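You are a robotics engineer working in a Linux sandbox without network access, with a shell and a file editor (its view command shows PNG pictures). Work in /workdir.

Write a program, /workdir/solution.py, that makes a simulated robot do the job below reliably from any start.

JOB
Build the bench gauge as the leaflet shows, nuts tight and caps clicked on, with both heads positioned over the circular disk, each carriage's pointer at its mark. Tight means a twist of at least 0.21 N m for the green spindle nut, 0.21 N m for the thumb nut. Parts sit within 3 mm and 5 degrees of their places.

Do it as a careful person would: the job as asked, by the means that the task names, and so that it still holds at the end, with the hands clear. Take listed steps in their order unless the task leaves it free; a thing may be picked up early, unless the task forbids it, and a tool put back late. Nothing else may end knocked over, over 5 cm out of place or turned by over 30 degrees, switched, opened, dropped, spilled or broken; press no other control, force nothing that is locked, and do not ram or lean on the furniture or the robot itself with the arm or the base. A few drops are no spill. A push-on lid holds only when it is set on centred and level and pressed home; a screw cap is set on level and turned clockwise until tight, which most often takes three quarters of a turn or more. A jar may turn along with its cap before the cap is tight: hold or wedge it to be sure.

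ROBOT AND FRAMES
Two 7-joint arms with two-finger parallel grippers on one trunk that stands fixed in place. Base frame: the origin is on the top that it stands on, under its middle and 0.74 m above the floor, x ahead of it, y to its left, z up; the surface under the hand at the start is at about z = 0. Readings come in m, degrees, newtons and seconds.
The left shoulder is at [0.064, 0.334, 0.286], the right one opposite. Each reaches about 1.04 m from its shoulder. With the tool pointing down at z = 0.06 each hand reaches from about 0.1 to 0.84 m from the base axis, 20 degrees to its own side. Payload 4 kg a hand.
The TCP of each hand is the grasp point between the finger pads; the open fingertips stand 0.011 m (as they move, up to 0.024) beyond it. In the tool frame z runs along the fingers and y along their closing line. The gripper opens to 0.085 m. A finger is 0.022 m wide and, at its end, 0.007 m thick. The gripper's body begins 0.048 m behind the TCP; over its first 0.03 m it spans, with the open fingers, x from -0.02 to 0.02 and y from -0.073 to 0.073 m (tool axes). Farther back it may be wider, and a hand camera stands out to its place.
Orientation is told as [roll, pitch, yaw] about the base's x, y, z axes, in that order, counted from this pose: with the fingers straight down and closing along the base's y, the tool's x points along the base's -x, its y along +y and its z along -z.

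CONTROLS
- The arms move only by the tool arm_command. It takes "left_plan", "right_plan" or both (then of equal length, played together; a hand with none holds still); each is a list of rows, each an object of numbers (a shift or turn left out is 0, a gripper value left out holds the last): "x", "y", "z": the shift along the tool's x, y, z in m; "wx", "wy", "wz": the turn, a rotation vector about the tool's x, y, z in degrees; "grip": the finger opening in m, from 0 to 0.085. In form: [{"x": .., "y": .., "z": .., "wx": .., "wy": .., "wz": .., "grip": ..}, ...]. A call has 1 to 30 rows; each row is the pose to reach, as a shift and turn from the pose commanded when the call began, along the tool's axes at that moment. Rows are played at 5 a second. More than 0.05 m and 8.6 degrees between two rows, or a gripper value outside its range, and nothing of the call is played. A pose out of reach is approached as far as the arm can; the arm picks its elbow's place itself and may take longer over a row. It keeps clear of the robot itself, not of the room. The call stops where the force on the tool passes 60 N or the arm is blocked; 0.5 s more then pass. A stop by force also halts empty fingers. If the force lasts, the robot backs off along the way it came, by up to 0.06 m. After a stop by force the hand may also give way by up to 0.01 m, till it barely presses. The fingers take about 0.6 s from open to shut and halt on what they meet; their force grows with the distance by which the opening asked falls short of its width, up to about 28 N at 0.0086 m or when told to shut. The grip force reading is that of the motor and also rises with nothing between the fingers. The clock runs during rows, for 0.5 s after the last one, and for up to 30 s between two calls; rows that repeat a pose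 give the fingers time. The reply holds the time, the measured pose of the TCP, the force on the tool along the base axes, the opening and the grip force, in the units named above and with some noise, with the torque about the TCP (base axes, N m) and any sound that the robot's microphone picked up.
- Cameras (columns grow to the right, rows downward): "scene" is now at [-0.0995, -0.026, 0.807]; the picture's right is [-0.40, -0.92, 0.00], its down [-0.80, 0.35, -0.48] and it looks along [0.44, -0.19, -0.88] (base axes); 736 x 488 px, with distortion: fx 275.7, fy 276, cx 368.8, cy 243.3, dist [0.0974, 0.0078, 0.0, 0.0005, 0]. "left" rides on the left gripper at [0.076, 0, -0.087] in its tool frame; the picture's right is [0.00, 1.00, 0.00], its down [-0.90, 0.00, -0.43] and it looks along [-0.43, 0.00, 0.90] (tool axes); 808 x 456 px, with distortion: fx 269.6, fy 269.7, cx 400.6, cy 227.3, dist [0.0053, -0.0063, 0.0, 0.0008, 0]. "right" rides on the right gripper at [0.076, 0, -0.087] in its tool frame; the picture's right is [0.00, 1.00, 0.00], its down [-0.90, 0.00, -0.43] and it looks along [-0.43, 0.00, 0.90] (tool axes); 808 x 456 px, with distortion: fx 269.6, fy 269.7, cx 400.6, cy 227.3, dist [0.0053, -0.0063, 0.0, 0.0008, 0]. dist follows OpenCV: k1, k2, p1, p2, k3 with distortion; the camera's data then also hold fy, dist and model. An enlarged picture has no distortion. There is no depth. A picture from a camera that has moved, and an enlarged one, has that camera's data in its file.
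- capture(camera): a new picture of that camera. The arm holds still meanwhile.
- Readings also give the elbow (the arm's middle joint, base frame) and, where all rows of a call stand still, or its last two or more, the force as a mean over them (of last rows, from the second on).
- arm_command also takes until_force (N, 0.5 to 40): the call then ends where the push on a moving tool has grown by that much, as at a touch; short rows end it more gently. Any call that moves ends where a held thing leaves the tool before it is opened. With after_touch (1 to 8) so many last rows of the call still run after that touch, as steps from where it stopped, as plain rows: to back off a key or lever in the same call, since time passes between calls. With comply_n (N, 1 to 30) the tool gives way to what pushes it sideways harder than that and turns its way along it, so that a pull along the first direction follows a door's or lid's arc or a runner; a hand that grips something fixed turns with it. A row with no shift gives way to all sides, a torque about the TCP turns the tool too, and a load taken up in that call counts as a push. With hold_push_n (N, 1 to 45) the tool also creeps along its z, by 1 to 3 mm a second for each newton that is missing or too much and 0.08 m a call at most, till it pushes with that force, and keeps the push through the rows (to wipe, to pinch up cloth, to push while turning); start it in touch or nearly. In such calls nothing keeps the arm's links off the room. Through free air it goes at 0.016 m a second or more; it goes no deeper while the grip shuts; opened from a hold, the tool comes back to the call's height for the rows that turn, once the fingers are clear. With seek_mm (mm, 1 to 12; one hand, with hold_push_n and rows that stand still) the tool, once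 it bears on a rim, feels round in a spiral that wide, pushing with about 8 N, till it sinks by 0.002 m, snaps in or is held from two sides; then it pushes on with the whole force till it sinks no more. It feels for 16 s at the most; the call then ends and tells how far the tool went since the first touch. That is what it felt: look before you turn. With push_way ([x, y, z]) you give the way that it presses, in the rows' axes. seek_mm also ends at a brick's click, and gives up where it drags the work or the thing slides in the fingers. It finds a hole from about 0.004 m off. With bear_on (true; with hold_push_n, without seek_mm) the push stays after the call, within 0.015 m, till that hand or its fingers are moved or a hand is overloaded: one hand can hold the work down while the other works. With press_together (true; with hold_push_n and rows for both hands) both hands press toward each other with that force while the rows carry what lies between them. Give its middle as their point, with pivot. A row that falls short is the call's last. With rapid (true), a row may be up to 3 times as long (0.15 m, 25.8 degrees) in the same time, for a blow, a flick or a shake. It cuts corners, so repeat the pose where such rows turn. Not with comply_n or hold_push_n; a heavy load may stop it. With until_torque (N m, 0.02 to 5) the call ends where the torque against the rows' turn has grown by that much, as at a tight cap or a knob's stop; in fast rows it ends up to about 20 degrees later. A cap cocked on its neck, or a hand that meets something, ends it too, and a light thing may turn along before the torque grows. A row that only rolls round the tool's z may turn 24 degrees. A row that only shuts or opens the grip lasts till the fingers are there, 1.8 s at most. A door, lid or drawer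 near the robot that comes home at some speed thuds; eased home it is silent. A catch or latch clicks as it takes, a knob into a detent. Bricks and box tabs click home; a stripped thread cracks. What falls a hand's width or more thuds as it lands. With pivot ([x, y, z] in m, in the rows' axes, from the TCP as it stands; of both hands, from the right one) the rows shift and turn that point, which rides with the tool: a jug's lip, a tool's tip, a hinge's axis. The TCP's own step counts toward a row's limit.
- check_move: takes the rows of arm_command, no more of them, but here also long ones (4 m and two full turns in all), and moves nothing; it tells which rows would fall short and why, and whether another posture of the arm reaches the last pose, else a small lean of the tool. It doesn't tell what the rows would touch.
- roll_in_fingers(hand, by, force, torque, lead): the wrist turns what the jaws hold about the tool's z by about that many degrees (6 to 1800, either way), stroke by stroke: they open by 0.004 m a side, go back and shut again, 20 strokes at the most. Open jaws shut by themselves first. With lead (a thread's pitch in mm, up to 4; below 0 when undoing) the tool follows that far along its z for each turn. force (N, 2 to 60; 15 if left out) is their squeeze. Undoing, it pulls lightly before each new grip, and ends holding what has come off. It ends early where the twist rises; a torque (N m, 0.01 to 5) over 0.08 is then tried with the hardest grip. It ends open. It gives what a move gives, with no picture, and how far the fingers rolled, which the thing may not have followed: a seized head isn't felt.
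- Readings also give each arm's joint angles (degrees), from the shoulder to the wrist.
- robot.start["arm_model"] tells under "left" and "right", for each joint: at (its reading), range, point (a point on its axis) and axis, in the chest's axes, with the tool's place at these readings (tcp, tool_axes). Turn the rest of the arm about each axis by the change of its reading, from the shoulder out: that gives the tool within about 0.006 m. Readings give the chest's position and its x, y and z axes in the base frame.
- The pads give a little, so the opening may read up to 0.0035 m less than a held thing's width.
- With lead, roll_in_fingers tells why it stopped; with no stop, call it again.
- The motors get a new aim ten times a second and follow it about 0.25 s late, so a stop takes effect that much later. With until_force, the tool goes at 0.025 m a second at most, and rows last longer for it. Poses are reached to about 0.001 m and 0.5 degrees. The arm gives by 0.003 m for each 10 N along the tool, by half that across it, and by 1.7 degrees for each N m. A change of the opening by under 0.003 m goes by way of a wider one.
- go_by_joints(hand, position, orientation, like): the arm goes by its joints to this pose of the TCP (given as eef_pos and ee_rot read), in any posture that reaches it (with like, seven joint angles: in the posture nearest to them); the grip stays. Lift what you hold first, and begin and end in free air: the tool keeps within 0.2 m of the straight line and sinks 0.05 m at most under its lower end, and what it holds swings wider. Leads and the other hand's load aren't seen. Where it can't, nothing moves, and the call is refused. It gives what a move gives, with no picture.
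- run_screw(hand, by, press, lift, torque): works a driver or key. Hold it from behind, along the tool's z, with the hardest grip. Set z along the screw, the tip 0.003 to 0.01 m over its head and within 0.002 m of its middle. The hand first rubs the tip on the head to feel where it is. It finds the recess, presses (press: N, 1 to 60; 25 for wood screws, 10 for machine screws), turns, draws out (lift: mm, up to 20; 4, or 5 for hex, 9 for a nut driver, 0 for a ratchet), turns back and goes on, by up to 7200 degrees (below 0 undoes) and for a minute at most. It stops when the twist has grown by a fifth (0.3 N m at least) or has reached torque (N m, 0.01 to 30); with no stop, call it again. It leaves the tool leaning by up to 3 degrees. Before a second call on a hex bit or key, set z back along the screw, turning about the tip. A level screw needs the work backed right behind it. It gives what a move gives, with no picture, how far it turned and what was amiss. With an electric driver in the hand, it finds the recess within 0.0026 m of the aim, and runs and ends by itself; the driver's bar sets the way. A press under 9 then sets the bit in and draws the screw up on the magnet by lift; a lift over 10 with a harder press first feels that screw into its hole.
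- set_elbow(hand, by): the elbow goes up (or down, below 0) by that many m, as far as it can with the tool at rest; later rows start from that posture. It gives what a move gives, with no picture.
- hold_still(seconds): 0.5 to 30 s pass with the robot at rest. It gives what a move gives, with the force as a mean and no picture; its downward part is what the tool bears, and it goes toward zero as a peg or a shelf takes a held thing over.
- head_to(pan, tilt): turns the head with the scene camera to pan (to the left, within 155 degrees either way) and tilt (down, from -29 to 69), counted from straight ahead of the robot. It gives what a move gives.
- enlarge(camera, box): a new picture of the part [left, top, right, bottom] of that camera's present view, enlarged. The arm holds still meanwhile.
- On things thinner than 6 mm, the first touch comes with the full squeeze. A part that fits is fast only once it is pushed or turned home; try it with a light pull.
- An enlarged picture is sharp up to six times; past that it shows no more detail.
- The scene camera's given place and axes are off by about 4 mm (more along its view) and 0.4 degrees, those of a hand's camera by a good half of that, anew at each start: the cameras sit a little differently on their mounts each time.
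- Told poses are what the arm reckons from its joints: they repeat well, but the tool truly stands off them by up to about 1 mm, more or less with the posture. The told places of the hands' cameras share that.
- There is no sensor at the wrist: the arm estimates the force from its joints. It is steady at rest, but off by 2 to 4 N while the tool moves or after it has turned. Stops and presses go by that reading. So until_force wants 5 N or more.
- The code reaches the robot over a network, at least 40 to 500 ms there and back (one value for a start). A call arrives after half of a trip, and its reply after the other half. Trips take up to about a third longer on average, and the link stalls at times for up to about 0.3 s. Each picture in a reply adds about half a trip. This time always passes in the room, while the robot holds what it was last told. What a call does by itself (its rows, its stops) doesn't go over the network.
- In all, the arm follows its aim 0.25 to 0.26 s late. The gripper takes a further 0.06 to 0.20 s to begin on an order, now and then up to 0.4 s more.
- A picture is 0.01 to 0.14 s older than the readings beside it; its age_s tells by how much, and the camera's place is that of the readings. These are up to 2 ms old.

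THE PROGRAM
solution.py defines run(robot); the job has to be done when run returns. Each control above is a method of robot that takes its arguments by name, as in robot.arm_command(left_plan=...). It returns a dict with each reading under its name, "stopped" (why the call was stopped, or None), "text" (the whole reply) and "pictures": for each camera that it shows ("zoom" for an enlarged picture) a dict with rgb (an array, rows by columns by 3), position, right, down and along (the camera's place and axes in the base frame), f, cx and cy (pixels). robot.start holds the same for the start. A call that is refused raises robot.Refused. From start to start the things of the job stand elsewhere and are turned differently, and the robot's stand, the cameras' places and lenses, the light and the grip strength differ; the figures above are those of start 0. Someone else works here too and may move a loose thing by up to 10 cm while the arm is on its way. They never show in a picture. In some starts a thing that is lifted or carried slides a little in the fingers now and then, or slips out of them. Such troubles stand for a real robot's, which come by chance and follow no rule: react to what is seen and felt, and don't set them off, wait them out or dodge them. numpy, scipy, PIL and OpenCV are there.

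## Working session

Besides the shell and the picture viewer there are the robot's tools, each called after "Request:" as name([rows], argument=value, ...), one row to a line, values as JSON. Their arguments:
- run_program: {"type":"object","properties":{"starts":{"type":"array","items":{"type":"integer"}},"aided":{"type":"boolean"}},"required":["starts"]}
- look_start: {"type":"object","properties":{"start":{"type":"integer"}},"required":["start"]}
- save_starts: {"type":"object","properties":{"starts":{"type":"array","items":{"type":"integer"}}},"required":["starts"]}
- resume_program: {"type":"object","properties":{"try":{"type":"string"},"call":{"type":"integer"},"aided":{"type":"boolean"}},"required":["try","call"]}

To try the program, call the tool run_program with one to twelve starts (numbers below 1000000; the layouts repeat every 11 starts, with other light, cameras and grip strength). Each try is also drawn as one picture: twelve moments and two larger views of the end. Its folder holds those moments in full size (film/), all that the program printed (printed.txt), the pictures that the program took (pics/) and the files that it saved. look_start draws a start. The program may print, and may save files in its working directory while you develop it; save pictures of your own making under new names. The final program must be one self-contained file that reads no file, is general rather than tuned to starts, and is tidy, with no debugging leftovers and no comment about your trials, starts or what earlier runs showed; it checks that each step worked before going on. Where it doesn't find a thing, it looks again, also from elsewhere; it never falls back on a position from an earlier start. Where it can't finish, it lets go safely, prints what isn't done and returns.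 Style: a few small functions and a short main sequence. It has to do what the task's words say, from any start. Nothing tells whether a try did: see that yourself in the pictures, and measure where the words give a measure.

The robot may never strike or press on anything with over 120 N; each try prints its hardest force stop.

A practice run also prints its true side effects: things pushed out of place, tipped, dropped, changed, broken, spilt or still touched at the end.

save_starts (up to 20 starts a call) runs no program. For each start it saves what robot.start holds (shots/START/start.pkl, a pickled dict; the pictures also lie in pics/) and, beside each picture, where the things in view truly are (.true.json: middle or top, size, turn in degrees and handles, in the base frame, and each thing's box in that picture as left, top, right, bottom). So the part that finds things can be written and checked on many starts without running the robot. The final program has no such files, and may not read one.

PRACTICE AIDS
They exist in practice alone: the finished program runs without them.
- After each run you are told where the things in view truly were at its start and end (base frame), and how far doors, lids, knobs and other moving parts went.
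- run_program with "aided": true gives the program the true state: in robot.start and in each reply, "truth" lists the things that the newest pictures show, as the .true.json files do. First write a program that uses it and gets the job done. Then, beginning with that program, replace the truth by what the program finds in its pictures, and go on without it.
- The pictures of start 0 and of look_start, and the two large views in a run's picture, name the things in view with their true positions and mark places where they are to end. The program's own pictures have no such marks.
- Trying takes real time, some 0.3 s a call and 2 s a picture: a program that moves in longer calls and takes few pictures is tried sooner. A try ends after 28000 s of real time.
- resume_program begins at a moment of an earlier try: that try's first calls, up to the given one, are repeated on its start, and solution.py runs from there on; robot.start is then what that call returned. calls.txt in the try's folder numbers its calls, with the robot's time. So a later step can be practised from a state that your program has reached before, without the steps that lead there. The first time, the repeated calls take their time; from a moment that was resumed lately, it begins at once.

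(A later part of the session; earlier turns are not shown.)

```bash
cd /workdir && cat dev/h_hand.py
```

```text
# ---------------------------------------------------------------- choosing a grasp

HOVER = 0.08                            # the hand looks at a thing from so far before it grips
LET_GO = 0.008                          # how much the fingers open to let go


@dataclass
class Site:
    """Where a thing belongs; entry is how far above that its foot clears what it goes onto."""
    pose: Pose
    entry: float = 0.0

    def holds(self, pose):
        """Whether a thing at that pose has gone on, if not all the way."""
        return apart(pose.at, self.pose.at) < 5 * MM and pose.tilt < 10 and abs(self.short(pose)) < self.entry - 1 * MM

    def short(self, pose):
        return pose.at[2] - self.pose.at[2]


@dataclass
class Plan:
    arm: Arm
    start: Pose                         # the thing's pose, spun about its axis to suit the grasp
    grasp: Pose                         # the tool in the thing's frame
    opening: float
    skew: Pose                          # the fingers close from so far off that grasp, and bring the thing in line
    site: Site = None
    way: list = None                    # from high up to where the hand looks
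    approach: list = None               # from there to the grip

    @property
    def grip(self):
        return self.start @ self.grasp @ self.skew


def alike(kind, pose):
    """The poses that make no difference to a thing."""
    if pose.lying:
        pose = Pose(pose.at, turn(UP, bearing(pose.axes[:, 2])) @ turn(Y, pose.tilt))
        return [pose, pose.spun(180)]
    return [pose.spun(spin) for spin in np.arange(0, 360, kind.period or 15)]


def skews(kind):
    """For tight corners: (offset, extra opening) to close on a low thing from one side, or tipped sideways."""
    pad = (tip_reach(kind.width) - 7 * MM) * UP
    angle = min(np.degrees(np.arcsin((kind.height - 6 * MM) / (kind.width + 12 * MM))), 20)
    return [skew for side in (-1, 1) for skew in ((Pose(side * 0.016 * Y), 0.032),
                                                  (Pose(pad, turn(X, side * angle)) @ Pose(-pad), 0))]


def grasp_of(thing, yaw, lean, tips, spot, skew):
    """The tool's pose in a thing's frame, with the lower corner of the pads on it but clear of its support."""
    kind, axes = thing.kind, tool(yaw, lean)
    point = vec(spot, 0, (tips + 7) * MM)
    pad = vec(-8 * MM * np.sin(np.radians(lean)), 0, tip_reach(kind.width) - 7 * MM)
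    grasp = Pose(point - axes @ pad, axes)
    corners = np.array(list(product((-0.011, 0.011), np.array([-1, 1]) * (kind.width / 2 + 0.011), [tip_reach(kind.width)])))
    start = min(alike(kind, thing.pose), key=lambda pose: (pose @ grasp).axes[2, 2])
    lacking = thing.lowest + 2 * MM - (start @ grasp @ skew).of(corners)[:, 2].min()
    return grasp + max(lacking, 0) * start.axes[2]


def ease(arm, pose, opening, room, extra=0.0):
    """A cost for a pose of the hand, by posture and by how crowded it is there; None if it cannot be taken."""
    if pose.axes[2, 2] > -0.5 or not STRETCH[0] < arm.chain.stretch(pose) < STRETCH[1]:
        return None
    left = gaps(pose, opening, room)
    angles = arm.chain.posture(pose) if left.min() >= 0 else None
    if angles is None:
        return None
    return extra + strain(arm, pose, angles) + 0.03 * abs(angles[6]) + 1.5 * np.exp(-left / (4 * MM)).sum()


def best_few(options):
    return sorted((option for option in options if option[0] is not None), key=lambda option: option[0])[:4]


def plans(cell, thing, sites, straight=False):
    """Ways to take a thing to one of the sites, those with the least lean first."""
    kind, room, emptied = thing.kind, cell.room(), cell.room([thing])
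    yaws = {0: (0,), 120: range(0, 120, 15), 360: (0, 180)}[kind.period]
    plain = [(Pose(np.zeros(3)), 0)]
    skewed = skews(kind) if kind.height < 0.025 and thing.pose.tilt < 30 else []
    rounds = [(0, plain), (15, plain), (30, plain), (0, skewed), (15, skewed), (45, plain), (30, skewed), (55, plain),
              (45, skewed), (55, skewed), (75, plain), (90, plain), (110, plain), (135, plain)]
    for size, offsets in rounds[:1] if straight else rounds:
        options = []
        for arm, lean, yaw, tips, spot, (skew, extra) in product(cell.arms.values(), {size, -size}, yaws, kind.tips,
                                                                 kind.spots, offsets):
            grasp = grasp_of(thing, yaw, lean, tips, spot, skew)
            ways = (Plan(arm, pose, grasp, kind.width + spare + extra, skew)
                    for pose, spare in product(alike(kind, thing.pose), (0.014, 0.007)))
            picks = best_few((ease(arm, plan.grip, plan.opening, room), plan) for plan in ways if plan.opening <= OPEN)
            places = picks and best_few((ease(arm, pose @ grasp, kind.width + LET_GO, emptied, 20 * apart(pose.at, thing.pose.at)),
                                         Site(pose, site.entry)) for site in sites for pose in alike(kind, site.pose))
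            habit = 6 * kind.tips.index(tips) + 6 * kind.spots.index(spot) + 4 * arm.parked
            options += [(habit + cost + 8 * (plan.opening - extra < kind.width + 0.01), plan, places)
                        for cost, plan in picks if places]
        given = []
        for _, plan, places in sorted(options, key=lambda option: option[0] + option[2][0][0])[:16]:
            novel = all(plan.arm is not other.arm or length(swing_between(plan.grip.axes, other.grip.axes)) > 25 for other in given)
            if novel and len(given) < 3 and lead_in(plan, kind, room):
                plan.site = next((site for _, site in places if can_deliver(plan, site, kind, emptied)), None)
                if plan.site:
                    given.append(plan)
                    yield plan


def above(site, grasp):
    return site.pose @ grasp + (site.entry + 0.01) * UP


def lead_in(plan, kind, room):
    """Find the way down to a grip, with a place on it from which the camera sees the thing."""
    arm, grip, top = plan.arm, plan.grip, plan.start.of(kind.paint[:, :3] * 0.9) + 0.004 * UP
    others = Room([solid for solid in room.solids if length(solid.pose.at - plan.start.of(kind.middle)) > kind.radius])
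    rising = ascent(arm, grip.backed(HOVER), plan.opening, room) if passable(arm, [grip, grip.backed(HOVER)], plan.opening, room) else None
    rising = [grip, *rising] if rising else ascent(arm, grip, plan.opening, room)
    dense = [grip, *between(rising, 0.01, 10)] if rising else []
    for k, pose in enumerate(dense):
        if (HOVER - 0.005 < length(pose.at - grip.at) < 0.2
                and (others + placed(PALM, pose)).hides(top, pose.of(CAMERA.at)).mean() < 0.15):
            passed = [p for p in rising if any(length(p.at - q.at) < 1e-6 for q in dense[:k])]
            plan.way, plan.approach = rising[len(passed):][::-1] + [pose], passed[::-1]
            return True
    return False


def can_deliver(plan, site, kind, room):
    """Whether there is a way from a grip to a site, with room there for the hand to let go and leave."""
    arm, end = plan.arm, site.pose @ plan.grasp
    if site.holds(plan.start):
        return length(swing_between(plan.start.axes, site.pose.axes)) < 10
    return (passable(arm, [above(site, plan.grasp), end, end.backed(HOVER)], kind.width + LET_GO, room)
            and carry_way(arm, plan.grip, above(site, plan.grasp), kind, plan.grasp, room))


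def checked_way(arm, lead, site, kind, grasp, room):
    """A way from the end of some poses to a site that the robot agrees to, if need be wider round its shoulders."""
    for radius, skip in ((64, 0), (80, 0), (64, 2), (100, 0), (80, 2), (64, 3)):
        way = carry_way(arm, lead[-1], above(site, grasp), kind, grasp, room + shoulders(radius, 285 - radius), skip)
        if way and arm.reaches(lead + way):
            return way
        if lead[-1] is not arm.aim and not arm.reaches(lead):
            break
    return None


def free_sites(cell, thing, near, tilt=0, drop=0.0):
    """Clear places on the bench where a thing can be put down and gripped from straight above."""
    kind, room, right = thing.kind, cell.room([thing]), cell.arms["right"]
    points = [vec(x, y, 0) for x in np.arange(0.22, 0.485 - kind.radius, 0.02) for y in np.arange(-0.74, 0.3, 0.02)]
    points = [p for p in points if 0.29 < right.chain.stretch(Pose(p + 0.03 * UP, DOWN)) < 0.66
              and Room(room.solids[1:]).distance(p + np.outer((0.005, 0.08, 0.15), UP)).min() > kind.radius + 0.045]
    points = sorted(points, key=lambda p: apart(p, near))
    points = points[:8:7] + [min(points, key=lambda p: apart(p, side)) for side in ((0.33, 0.12), (0.33, -0.58)) if points]
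    foot = dict(kind.rests_on).get(tilt, 0) + drop
    return [Site(Pose(p + foot * UP, turn(UP, yaw) @ turn(Y, tilt)), 0.002) for p in points
            for yaw in (range(0, 360, 45) if tilt or kind.period == 360 else (0,))]


# ---------------------------------------------------------------- taking and placing

class Load:
    """A thing in the fingers."""

    def __init__(self, cell, arm, thing, grasp):
        self.cell, self.arm, self.thing, self.kind, self.grasp = cell, arm, thing, thing.kind, grasp
        self.fast = False                   # whether it may have caught on its stud or pin
        self.known = True                   # whether the last look showed how it sits in the fingers

    @property
    def pose(self):
        return self.arm.pose @ self.grasp.inverse()

    @property
    def held(self):
        return abs(self.arm.width - self.kind.width + 1.5 * MM) < 4 * MM

    def check(self):
        """Look whether the thing has slid in the fingers, unless something hides it, and reckon with where it is now."""
        arm, kind, expected = self.arm, self.kind, self.pose
        pivot = arm.pose.of(vec(0, 0, tip_reach(kind.width) - 7 * MM))
        view = arm.look(expected.of(kind.height / 2 * UP), 0.035 + max(kind.height, 2 * kind.radius))
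        room, (x, y, z) = self.cell.room([self.thing]), arm.pose.axes.T
        outline = outline_in(view, kind, expected, room)[0]
        if len(outline) < 0.5 * len(outline_in(view, kind, expected, Room(SURROUNDINGS))[0]):
            return
        guesses = [Pose(pivot + (dx * x + dz * z) * MM, turn(y, pitch)) @ (expected + -pivot)
                   for dx, dz, pitch in product(range(-9, 10, 2), range(-5, 12, 2), range(-20, 21, 4))]
        guesses.sort(key=lambda pose: -agreement(view, moved(outline, pose), 6.0))
        moves = np.array([[*x * MM, 0, 0, 0], [*z * MM, 0, 0, 0], [0, 0, 0, *y * 0.08 / max(kind.height, 2 * kind.radius)]])
        stayed = fit(kind, expected, [view], room, moves[:1])
        slid = best(fit(kind, pose, [view], room, moves) for pose in [expected, *guesses[:4]])
        log('inhand', kind.name, [(round(t.score, 2), np.round((t.pose.at - expected.at) @ arm.pose.axes / MM, 1), round(float(swing_between(expected.axes, t.pose.axes) @ (y @ expected.axes)), 1)) for t in (stayed, slid)])
        across = length(np.cross(slid.middle - expected.of(kind.middle), unit(expected.at - view.origin)))
        evident = across > 1.2 * MM or length(swing_between(expected.axes, slid.pose.axes)) > 4
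        found = slid if slid.score > stayed.score + (0.12 if evident else 0.26) else stayed
        if found.score > SURE and (found is slid or length(found.pose.at - expected.at) > 0.7 * MM):
            self.grasp = found.pose.inverse() @ arm.pose
        self.known = slid.score > 0.16

    def fits(self, site):
        """Whether the hand has room to set the thing on a site as it holds it now, and to leave."""
        end = site.pose @ self.grasp
        return self.known and passable(self.arm, [above(site, self.grasp), end, end.backed(HOVER)], self.kind.width + LET_GO,
                                       self.cell.room([self.thing]), -3 * MM)

    def carry(self, site):
        """Bring the thing above a site, with a look at it before a long way down and after; True if it can go on."""
        arm = self.arm
        way = checked_way(arm, [arm.aim], site, self.kind, self.grasp, self.cell.room([self.thing]))
        if way is None:
            raise Mishap(f"there is no way to carry the {self.kind.name}")
        if way[-2].at[2] - way[-1].at[2] > 0.03:
            arm.go(way[:-1], step=0.035)
            self.check()
            if not self.fits(site):
                return False
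            way = [above(site, self.grasp)]
        arm.go(way, step=0.035)
        self.check()
        return self.fits(site)

    def lower(self, site, force=7):
        """Line the thing up over a site and lower it till it bears."""
        arm, end = self.arm, site.pose @ self.grasp
        if not site.holds(self.pose):
            arm.go([end + (site.entry + 3 * MM) * UP], step=0.01, swing=4.0)
            arm.settle(end + (site.entry + 3 * MM) * UP)
        arm.follow([end + -2 * MM * UP], step=0.005, until_force=force)
        if not self.held:
            raise Mishap(f"the {self.kind.name} left the fingers")

    def feel(self, force=12):
        """Feel for the way in where the thing bears on a rim, and push it on."""
        self.arm.play([{}] * 3, hold_push_n=force, seek_mm=4, push_way=(-self.arm.pose.axes[2]).tolist())
        self.arm.reaim()

    def release(self):
        """Let go and draw back to where the camera sees the thing."""
        arm, self.thing.pose = self.arm, self.pose
        arm.grip(self.kind.width + LET_GO)
        arm.reaim()
        if not arm.follow([arm.aim.backed(0.025)], step=0.013):
            arm.follow([arm.aim.backed(HOVER - 0.025)] * 2)

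    def abandon(self):
        """Lower the thing on what lies under it and let go; it has to be found anew."""
        place = self.pose.at
        if self.held:
            self.arm.follow([self.arm.aim + -self.arm.aim.at[2] * UP], step=0.005, until_force=6)
            self.release()
        else:
            self.arm.grip(self.kind.width + LET_GO)
        self.cell.lose(self.thing, place)


def close_look(cell, arm, thing):
    """A thing found anew near where it is thought to be, from where the hand is."""
    kind = thing.kind
    view = arm.look(thing.pose.of(kind.height / 2 * UP), 0.04 + max(kind.height, 2 * kind.radius))
    return match(kind, [thing.pose], view, cell.room([thing]), 0.008), view


def fresh_first(options, grips):
    """The plans in their order, but last those whose grip has been tried twice already."""
    stale = []
    for plan in options:
        if sum(length(plan.grip.at - grip.at) < 0.012 and length(swing_between(plan.grip.axes, grip.axes)) < 12 for grip in grips) < 2:
            yield plan
        else:
            stale.append(plan)
            if len(stale) > 3:
                break
    yield from stale


def last_look(cell, arm, thing):
    """A thing as the hand finds it before it grips: still there, and not tipped over unnoticed."""
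    kind, room = thing.kind, cell.room([thing])
    found, view = close_look(cell, arm, thing)
    if kind.rests_on and not thing.measured:
        other = match_at(kind, tipped(kind), view.pixel(thing.middle), 0, view, room)
        other = right_way_up(best([found, other]), [view], room)
        if other.score > SURE and other.pose.tilt > 30:
            thing.pose = other.pose
            raise Mishap(f"the {kind.name} lies tipped over")
    if found.score < SURE:
        cell.lose(thing, thing.pose.at)
        raise Mishap(f"the {kind.name} is not where it was")
    return found


def take(cell, thing, options):
    """Grip a thing by the first plan that the arm can follow; returns the load and its site, or None."""
    kind = thing.kind
    for plan in islice(fresh_first(options, cell.grips), 9):
        try:
            cell.travel(plan.arm, plan.way, plan.opening)
            if plan.site.holds(plan.start) or checked_way(plan.arm, plan.approach, plan.site, kind, plan.grasp, cell.room([thing])):
                break
        except Mishap as mishap:
            print(mishap)
    else:
        return None
    arm, thing.pose = plan.arm, plan.start
    cell.grips.append(plan.grip)
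    found = last_look(cell, arm, thing)
    log('take', show(found), 'was', show(thing), arm.side, 'lean', round(180 - plan.grasp.tilt), plan.opening)
    change, thing.pose = found.pose @ plan.start.inverse(), found.pose
    *approach, grip = [change @ pose for pose in plan.approach]
    if apart(grip.at, plan.grip.at) > 1.5 * MM and not passable(arm, [arm.aim, *approach, grip], plan.opening, cell.room(), -1 * MM):
        raise Mishap(f"the {kind.name} needs another grasp")
    approach = approach if approach and length(approach[-1].at - grip.at) < 0.025 else approach + [grip.backed(0.022)]
    arm.go(approach, step=0.02)
    blocked = arm.follow([grip], step=0.006, until_force=10)
    if not blocked:
        arm.settle(grip)
        arm.grip(0)
    grasp = thing.pose.inverse() @ arm.pose @ plan.skew.inverse()
    load = Load(cell, arm, thing, grasp + (grasp.axes[:, 1] @ (plan.grasp.at - grasp.at)) * grasp.axes[:, 1])
    if blocked or not load.held:
        cell.grips += [plan.grip] * bool(blocked)
        arm.grip(plan.opening)
        arm.follow([*approach[::-1], plan.way[-1]], step=0.02)
        cell.lose(thing, thing.pose.at)
        raise Mishap(f"the fingers did not get the {kind.name}")
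    return load, plan.site


def put_down(load, site):
    """Set a thing down on the bench; True if it is known to lie at the site."""
    if not load.carry(site):
        load.abandon()
        return False
    load.lower(site, force=6)
    load.release()
    foot = dict(load.kind.rests_on[:1]).get(round(site.pose.tilt, 1), 0)
    load.thing.pose = Pose(at_height(load.thing.pose.at, foot), site.pose.axes)
    return True


def get_rid_of(load):
    """After a mishap: put a thing that is still held down on the bench, or else on what lies under it."""
    cell, arm, thing, kind = load.cell, load.arm, load.thing, load.kind
    for site in free_sites(cell, thing, arm.pose.at) if load.held else ():
        twists = ((0.1 * length(swing_between(load.pose.axes, pose.axes)), pose) for pose in alike(kind, site.pose))
        options = [(ease(arm, pose @ load.grasp, kind.width + LET_GO, cell.room([thing]), cost), pose) for cost, pose in twists]
        for _, pose in best_few(options)[:3:2]:
            try:
                if load.held:
                    return put_down(load, Site(pose, site.entry))
            except Mishap as mishap:
                print(mishap)
    load.abandon()


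def loose(cell, kind):
    """A thing of a kind that is not fitted yet, with its pose known well enough to plan a grasp."""
    if cell.missing([kind]):
        hunt(cell, kind)
    thing = max((thing for thing in cell.all(kind) if not thing.fitted), key=lambda thing: thing.pose.at[0])
    thing.measured = kind.height > 0.05 or thing.pose.tilt > 30 or thing.pose.at[2] > 5 * MM
    if thing.measured:
        found = measure(cell, thing)
        log('measured', show(found), 'was', show(thing))
        if found.score < SURE:
            cell.lose(thing, thing.pose.at)
            raise Mishap(f"the {kind.name} is not where it was")
        thing.pose = found.pose
    return thing


def can_stand_up(cell, thing, pose):
    """Whether a thing that lay at a pose could be gripped slanting over its top end, as standing it up asks."""
    kind, room = thing.kind, cell.room([thing])
    grasps = [grasp_of(Thing(kind, pose), 0, lean, kind.tips[0], 0, Pose(np.zeros(3))) for lean in (45, -45)]
    return any(ease(arm, option @ grasp, kind.width + 0.014, room) is not None
               for arm, option, grasp in product(cell.arms.values(), alike(kind, pose), grasps))


def stopovers(cell, thing):
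    """Groups of sites for a change of grasp: upright if that can be done, else lying another way than now."""
    yield free_sites(cell, thing, thing.pose.at)
    for tilt, drop in product(dict(thing.kind.rests_on[:1]), (0.001, 0.005, 0.011)):
        sites = free_sites(cell, thing, thing.pose.at, tilt, drop)
        yield [site for site in sites if angle_between(site.pose.axes[:, 2], thing.pose.axes[:, 2]) > 30
               and can_stand_up(cell, thing, site.pose)]
    for tilt in dict(thing.kind.rests_on[:1]):
        yield free_sites(cell, thing, thing.pose.at, tilt, 0.005)


def fetch(cell, thing, site):
    """Take a thing in a grasp that suits the site, after putting it elsewhere if no grasp does."""
    kind = thing.kind
    for _ in range(4):
        taken = take(cell, thing, plans(cell, thing, [site], kind.straight))
        if taken:
            return taken
        taken = next(filter(None, (take(cell, thing, plans(cell, thing, sites)) for sites in stopovers(cell, thing))), None)
        if not taken:
            break
        try:
            put_down(*taken)
        except Mishap:
            get_rid_of(taken[0])
            raise
        thing = loose(cell, kind)
    raise Mishap(f"no grasp was found for the {kind.name}")
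```

```bash
cd /workdir && cat dev/i_job.py dev/dbg.py
```

```text
# ---------------------------------------------------------------- the steps of the leaflet

PITCH = 1.25                            # of the studs' thread, in mm
TIGHT = 0.21                            # N m
STROKE = 72                             # the wrist rolls so far to either side of its middle


def slide_on(load, site):
    """Lower a thing till it is home, feeling for the way in where it stops short."""
    load.lower(site)
    for _ in range(2):
        if site.short(load.pose) > 1.5 * MM:
            load.feel()
    log('short', load.kind.name, (load.pose.at - site.pose.at) / MM)
    if site.short(load.pose) > max(site.entry - 4 * MM, 1.5 * MM):
        load.arm.go([above(site, load.grasp)], step=0.01)
        raise Mishap(f"the {load.kind.name} did not go on")


def rolls(begin, end):
    return [{"wz": float(angle)} for angle in np.linspace(begin, end, int(abs(end - begin) / 23) + 2)[1:]]


def spin_down(load, site, depth):
    """Run a nut down its stud by light strokes of the wrist, each about the stud's own axis."""
    arm, width = load.arm, load.kind.width
    centre = Pose(at_height(site.pose.at, arm.aim.at[2]), tool(bearing(-arm.aim.axes[:, 0])))
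    back = arm.reading("joint angles")[6] - STROKE
    begin, end, sunk = 0.0, max(back + 2 * STROKE, 48.0), 0.0
    arm.go([arm.aim + -1 * MM * UP])
    while sunk < depth:
        rows = [*rolls(0, end - begin), {"wz": float(end - begin), "grip": width + LET_GO}, *rolls(end - begin, back - begin)]
        if arm.play(rows)["stopped"]:
            return arm.reaim()
        sunk += (end - begin) / 360 * PITCH * MM
        arm.reaim(arm.aim.spun(back - begin))
        arm.go([centre.spun(back) + -sunk * UP])
        arm.grip(width - 4.5 * MM)
        begin, end = back, back + 2 * STROKE


def screw_on(load, site):
    """Set a nut on its stud and turn it till it is tight."""
    arm, name = load.arm, load.kind.name
    if not site.holds(load.pose) and (np.hypot(*load.grasp.inverse().at[:2]) > 1.2 * MM or load.grasp.tilt < 177):
        raise Mishap(f"the {name} sits askew in the fingers")
    load.lower(site, force=6)
    log('short', name, site.short(load.pose) / MM)
    if not site.holds(load.pose):
        load.feel(8)
    if not site.holds(load.pose):
        raise Mishap(f"the {name} did not go on")
    load.fast = True
    spin_down(load, site, site.short(load.pose) - 1.2 * MM)
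    for torque in (*[TIGHT + 0.07] * 3, *[TIGHT + 0.02] * 3):
        reply = arm.call("roll_in_fingers", hand=arm.side, by=400, force=15, torque=torque, lead=PITCH)
        arm.reaim()
        arm.go([Pose(at_height(site.pose.at, (site.pose @ load.grasp).at[2]), tool(bearing(-arm.aim.axes[:, 0])))])
        if "rose to the torque" in reply["text"]:
            log('short', name, site.short(load.pose) / MM)
            return nip_up(arm)
    raise Mishap(f"the {name} did not come tight")


def nip_up(arm):
    """A last slow stroke with the hardest grip, till the fingers slip on the nut."""
    if arm.reading("joint angles")[6] < -100:
        arm.go([arm.aim.spun(-60)])
    arm.grip(0)
    arm.follow([arm.aim.spun(24)], swing=3.0)


def click_on(load, site):
    """Set a cap on its pin and press it till it clicks."""
    arm = load.arm
    arm.heard.clear()
    load.lower(site, force=6)
    log('short', load.kind.name, site.short(load.pose) / MM)
    if site.short(load.pose) > 5 * MM:
        load.feel(8)
    if site.short(load.pose) > 5 * MM:
        arm.go([above(site, load.grasp)], step=0.01)
        raise Mishap(f"the {load.kind.name} did not go on")
    load.fast, touch = True, arm.aim
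    for depth, force in ((0.009, 28), (0.013, 34), (0.016, 40)):
        arm.follow([touch + -depth * UP], step=0.002, until_force=force)
        arm.go([Pose(at_height(touch.at, arm.pose.at[2] - 1 * MM), touch.axes)], step=0.004)
        log('short', load.kind.name, site.short(load.pose) / MM, arm.heard)
        if last_noise(arm) == "snap":
            return
    if site.short(load.pose) > 1.5 * MM:
        raise Mishap(f"the {load.kind.name} did not click on")


def last_noise(arm):
    """The last that was heard of a cap's catch: "snap" as it takes, "pop" as it comes off."""
    return ([None] + [word for noise in arm.heard for word in re.findall("snap|pop", noise)])[-1]


def seated(thing, site):
    turned = thing.kind.period and wrap(bearing(thing.pose.axes[:, 0]) - bearing(site.pose.axes[:, 0]), thing.kind.period)
    return site.holds(thing.pose) and abs(site.short(thing.pose)) < 2.2 * MM and max(thing.pose.tilt, abs(turned)) < 4.5


def confirm(cell, arm, thing, site):
    """Look whether a thing that was let go of sits in its place; a second view settles any doubt."""
    if thing.kind in CAPS and last_noise(arm) == "pop":
        raise Mishap(f"the {thing.kind.name} came loose again")
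    thing.pose = site.pose
    found, view = close_look(cell, arm, thing)
    log('confirm', show(found), (found.pose.at - site.pose.at) / MM)
    if found.score < SURE or apart(found.pose.at, site.pose.at) > 1.2 * MM:
        found = measure(cell, thing, [view])
        log('confirm2', show(found), (found.pose.at - site.pose.at) / MM)
    if found.score < SURE:
        cell.lose(thing, site.pose.at)
        raise Mishap(f"the {thing.kind.name} did not stay in its place")
    thing.pose = found.pose
    if not seated(thing, site):
        raise Mishap(f"the {thing.kind.name} does not sit right")


def site_on(cell, base, place, entry):
    """A level site at a place, given in mm, on a thing; one that can shift is looked at anew."""
    kind = base.kind
    view = kind is not FLANGE and cell.view(base.middle, 0.13, 0.04 + 2 * kind.radius)
    found = view and match(kind, [base.pose], view, cell.room([base]), 0.008)
    if found: log('base', show(found), (found.pose.at - base.pose.at) / MM)
    if found and found.score > SURE:
        base.pose = found.pose
    return Site(Pose(base.pose.of(vec(*place) * MM)).spun(bearing(base.pose.axes[:, 0])), entry * MM)


def fit_part(cell, kind, base, place, entry, fasten=slide_on):
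    """Fetch a part, fit it on another and check it; tries again after a mishap."""
    cell.grips.clear()
    for attempt in range(12):
        load = None
        try:
            if attempt == 7:
                look_again(cell)
            site, thing = site_on(cell, base, place, entry), loose(cell, kind)
            if fasten is not slide_on or not seated(thing, site):
                load, site = fetch(cell, thing, site)
                if not site.holds(load.pose) and not load.carry(site):
                    raise Mishap(f"the {kind.name} sits askew in the fingers")
                fasten(load, site)
                load.release()
                arm, thing, load = load.arm, load.thing, None
                confirm(cell, arm, thing, site)
            thing.fitted = True
            thing.pose = Pose(at_height(thing.pose.at, site.pose.at[2])).spun(bearing(thing.pose.axes[:, 0]))
            return thing
        except Mishap as mishap:
            print(mishap)
            if load and load.fast:
                load.release()
            elif load:
                get_rid_of(load)
    raise Failed(f"the {kind.name} could not be fitted")


def pointer_error(cell, colour):
    """How far a carriage has to go along the rail to its mark; notes where the carriage is."""
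    carriage, = cell.all(CARRIAGES[colour])
    rail = Pose(cell.gauge.of(vec(RAIL, 0.04 * SIDES[colour], 0)), cell.gauge.axes)
    eyes = []
    for _ in range(3):
        point = (rail.of(vec(-0.05, 0, 0.15)) + carriage.pose.of(vec(0, 0, 0.15))) / 2
        view = cell.view(point + 0.03 * UP, 0.09, 0.12 + apart(rail.at, carriage.pose.at), unlike=eyes)
        if view is None:
            break
        eyes.append(view.origin)
        room = cell.room([carriage])
        mark = match(MARKS[colour], [rail], view, room, 0.03)
        found = match(carriage.kind, [Pose(carriage.pose.at, rail.axes)], view, room, 0.01)
        found = fit(carriage.kind, Pose(found.pose.at, rail.axes), [view], room, SLIDES)
        log('pointer', show(mark), show(found))
        if min(mark.score, found.score) > SURE:
            carriage.pose = found.pose
            return (mark.pose.at - found.pose.at) @ rail.axes[:, 1]
    raise Failed(f"the {colour} carriage and its mark were not seen")


def push_carriage(cell, carriage, distance):
    """Grip a carriage by its sides and slide it along the rail."""
    kind, room, shift = carriage.kind, cell.room([carriage]), distance * cell.gauge.axes[:, 1]
    opening = kind.width + 0.012
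    for arm, yaw in product(cell.arms.values(), (180, 0)):
        grip = carriage.pose @ Pose(vec(0.022, 0, kind.tips[0] * MM + tip_reach(kind.width)), tool(yaw))
        way = ascent(arm, grip.backed(0.05), opening, room)
        if way and passable(arm, [grip.backed(0.05), grip, grip + shift, (grip + shift).backed(0.05)], opening, room):
            break
    else:
        raise Failed(f"the {kind.name} is out of reach")
    cell.travel(arm, way[::-1], opening)
    arm.go([grip], step=0.008, until_force=10)
    arm.settle(grip)
    arm.grip(0)
    arm.follow([grip + shift], step=0.008, until_force=25)
    lag = ((grip + shift).at - arm.pose.at) @ unit(shift)
    if 0.3 * MM < lag < 4 * MM:
        arm.play([arm.row(arm.aim + lag * unit(shift))])
    carriage.pose = carriage.pose + (arm.pose.at - grip.at) @ unit(shift) * unit(shift)
    arm.grip(opening)
    arm.reaim()
    arm.go([arm.aim.backed(0.06)], step=0.03)


def set_carriage(cell, colour, tolerance=0.9 * MM):
    carriage, = cell.all(CARRIAGES[colour])
    for _ in range(5):
        error = pointer_error(cell, colour)
        if abs(error) < tolerance:
            return carriage
        try:
            push_carriage(cell, carriage, error)
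        except Mishap as mishap:
            print(mishap)
        tolerance += 0.2 * MM
    raise Failed(f"the {colour} carriage's pointer is not at its mark")


def build(cell):
    """The leaflet's steps in their order; yields the name of each before it is done."""
    take_stock(cell)
    spindle = Thing(FLANGE, cell.gauge.spun(180))
    yield "spacer ring"
    fit_part(cell, RING, spindle, (0, 0, 40), 78)
    yield "turntable"
    turntable = fit_part(cell, TURNTABLE, spindle, (0, 0, 50), 68)
    yield "disk rests"
    for pin in PINS:
        fit_part(cell, REST, turntable, (*pin, 10), 9)
    yield "disk"
    fit_part(cell, DISK, spindle, (0, 0, 78), 40)
    yield "clamp collar"
    fit_part(cell, COLLAR, spindle, (0, 0, 98), 20)
    yield "spindle nut"
    fit_part(cell, GREEN_NUT, spindle, (0, 0, 108), 11, screw_on)
    yield "carriages"
    carriages = [set_carriage(cell, colour) for colour in SIDES]
    yield "brackets"
    brackets = [fit_part(cell, BRACKET, carriage, (34.7, 0, 154), 21) for carriage in carriages]
    yield "thumb nuts"
    for colour, bracket in zip(SIDES, brackets):
        fit_part(cell, THUMB_NUT, bracket, (-34.7, 0, 12), 11, screw_on)
        set_carriage(cell, colour, 1.2 * MM)
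    yield "heads"
    heads = [fit_part(cell, kind, bracket, (40.8, 0, -50), 62) for kind, bracket in zip(HEADS, brackets)]
    yield "caps"
    for kind, head in zip(CAPS, heads):
        fit_part(cell, kind, head, (0, 0, head.kind.height / MM - PEG), PEG + 1, click_on)
    yield "last check of the pointers"
    for colour in SIDES:
        set_carriage(cell, colour, 1.5 * MM)


def run(robot):
    cell, step = Cell(robot), "finding the parts"
    try:
        for step in build(cell):
            log('=====', step, cell.arms['right'].reply['t'], round(time.time() - T0))
            if step == 'spacer ring': [log(show(t)) for t in cell.things]
        print("The gauge is built.")
    except (Failed, Mishap) as trouble:
        print(f"Not done: {step} and all that follows, because {trouble}.")
    except Exception: traceback.print_exc(file=LOG); print('EXC')
    for arm in cell.arms.values():
        try:
            cell.park(arm)
        except Mishap as mishap:
            print(mishap)


import pickle, time, traceback
np.set_printoptions(precision=4, suppress=True, linewidth=200)
N=[0]; T0=time.time()
_look=Arm.look
def look(self,point,span):
    v=_look(self,point,span); N[0]+=1
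    pickle.dump((v.picture,self.fix,self.bias,[(s.pose.at,s.pose.axes,s.half,s.round) for s in v.hand],point,(self.pose.at,self.pose.axes),self.reply.get('truth')),open(f'v{N[0]:03d}.pkl','wb'))
    return v
Arm.look=look
LOG=open('log.txt','w')
def log(*a): print(*a,file=LOG,flush=True)
_call=Arm.call
NC=[0]
def call(self,control,**a):
    NC[0]+=1
    try: r=_call(self,control,**a)
    except Exception as e:
        log(NC[0],self.side,control,'REFUSED',e); raise
    s=self.side
    if control=='hold_still' and a['seconds']==0.5: pass
    elif control=='enlarge': log(NC[0],s[0],'look',N[0]+1)
    elif control=='check_move': log(NC[0],s[0],'check',r['text'][:200])
    else:
        extra=[l for l in r['text'].split('\n') if not l.startswith(('t:','left_','right_','chest','head pan')) and 'joints allow' not in l and not l.startswith(('hardest','stops so'))]
        log(NC[0],s[0],control[:5],{k:v for k,v in a.items() if k in('until_force','hold_push_n','seek_mm','by')} or '','t',r['t'],np.round(self.pose.at*1000,1),r[s+'_ee_rot'],'F',r[s+'_wrist_force'],'w',r[s+'_grip_width'],'j3',r[s+'_joint angles'][2],'j7',r[s+'_joint angles'][6],'ex',r[s+'_elbow'][0],'tz',r[s+'_ft_torque'][2],[l.replace('; the commanded pose is now the measured one','').replace(' changed by as much as was asked; the commanded pose now lies on the row\'s line, as far along as the tool got','') for l in extra] or '')
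    return r
Arm.call=call
_print=print
def print(*a,**k):
    _print(*a,**k)
    if 'file' not in k: log('##',*a)
def show(t): return f'{t.kind.name} {np.round(t.pose.at*1000,1)} yaw {bearing(t.pose.axes[:,0]):.1f} tilt {t.pose.tilt:.1f} s {t.score:.2f}'
_ls=least_squares
def least_squares(f,x,**k):
    r=_ls(f,x,**k); log('calib',r.x*1000,np.round(r.fun[:-7],1)); return r
```

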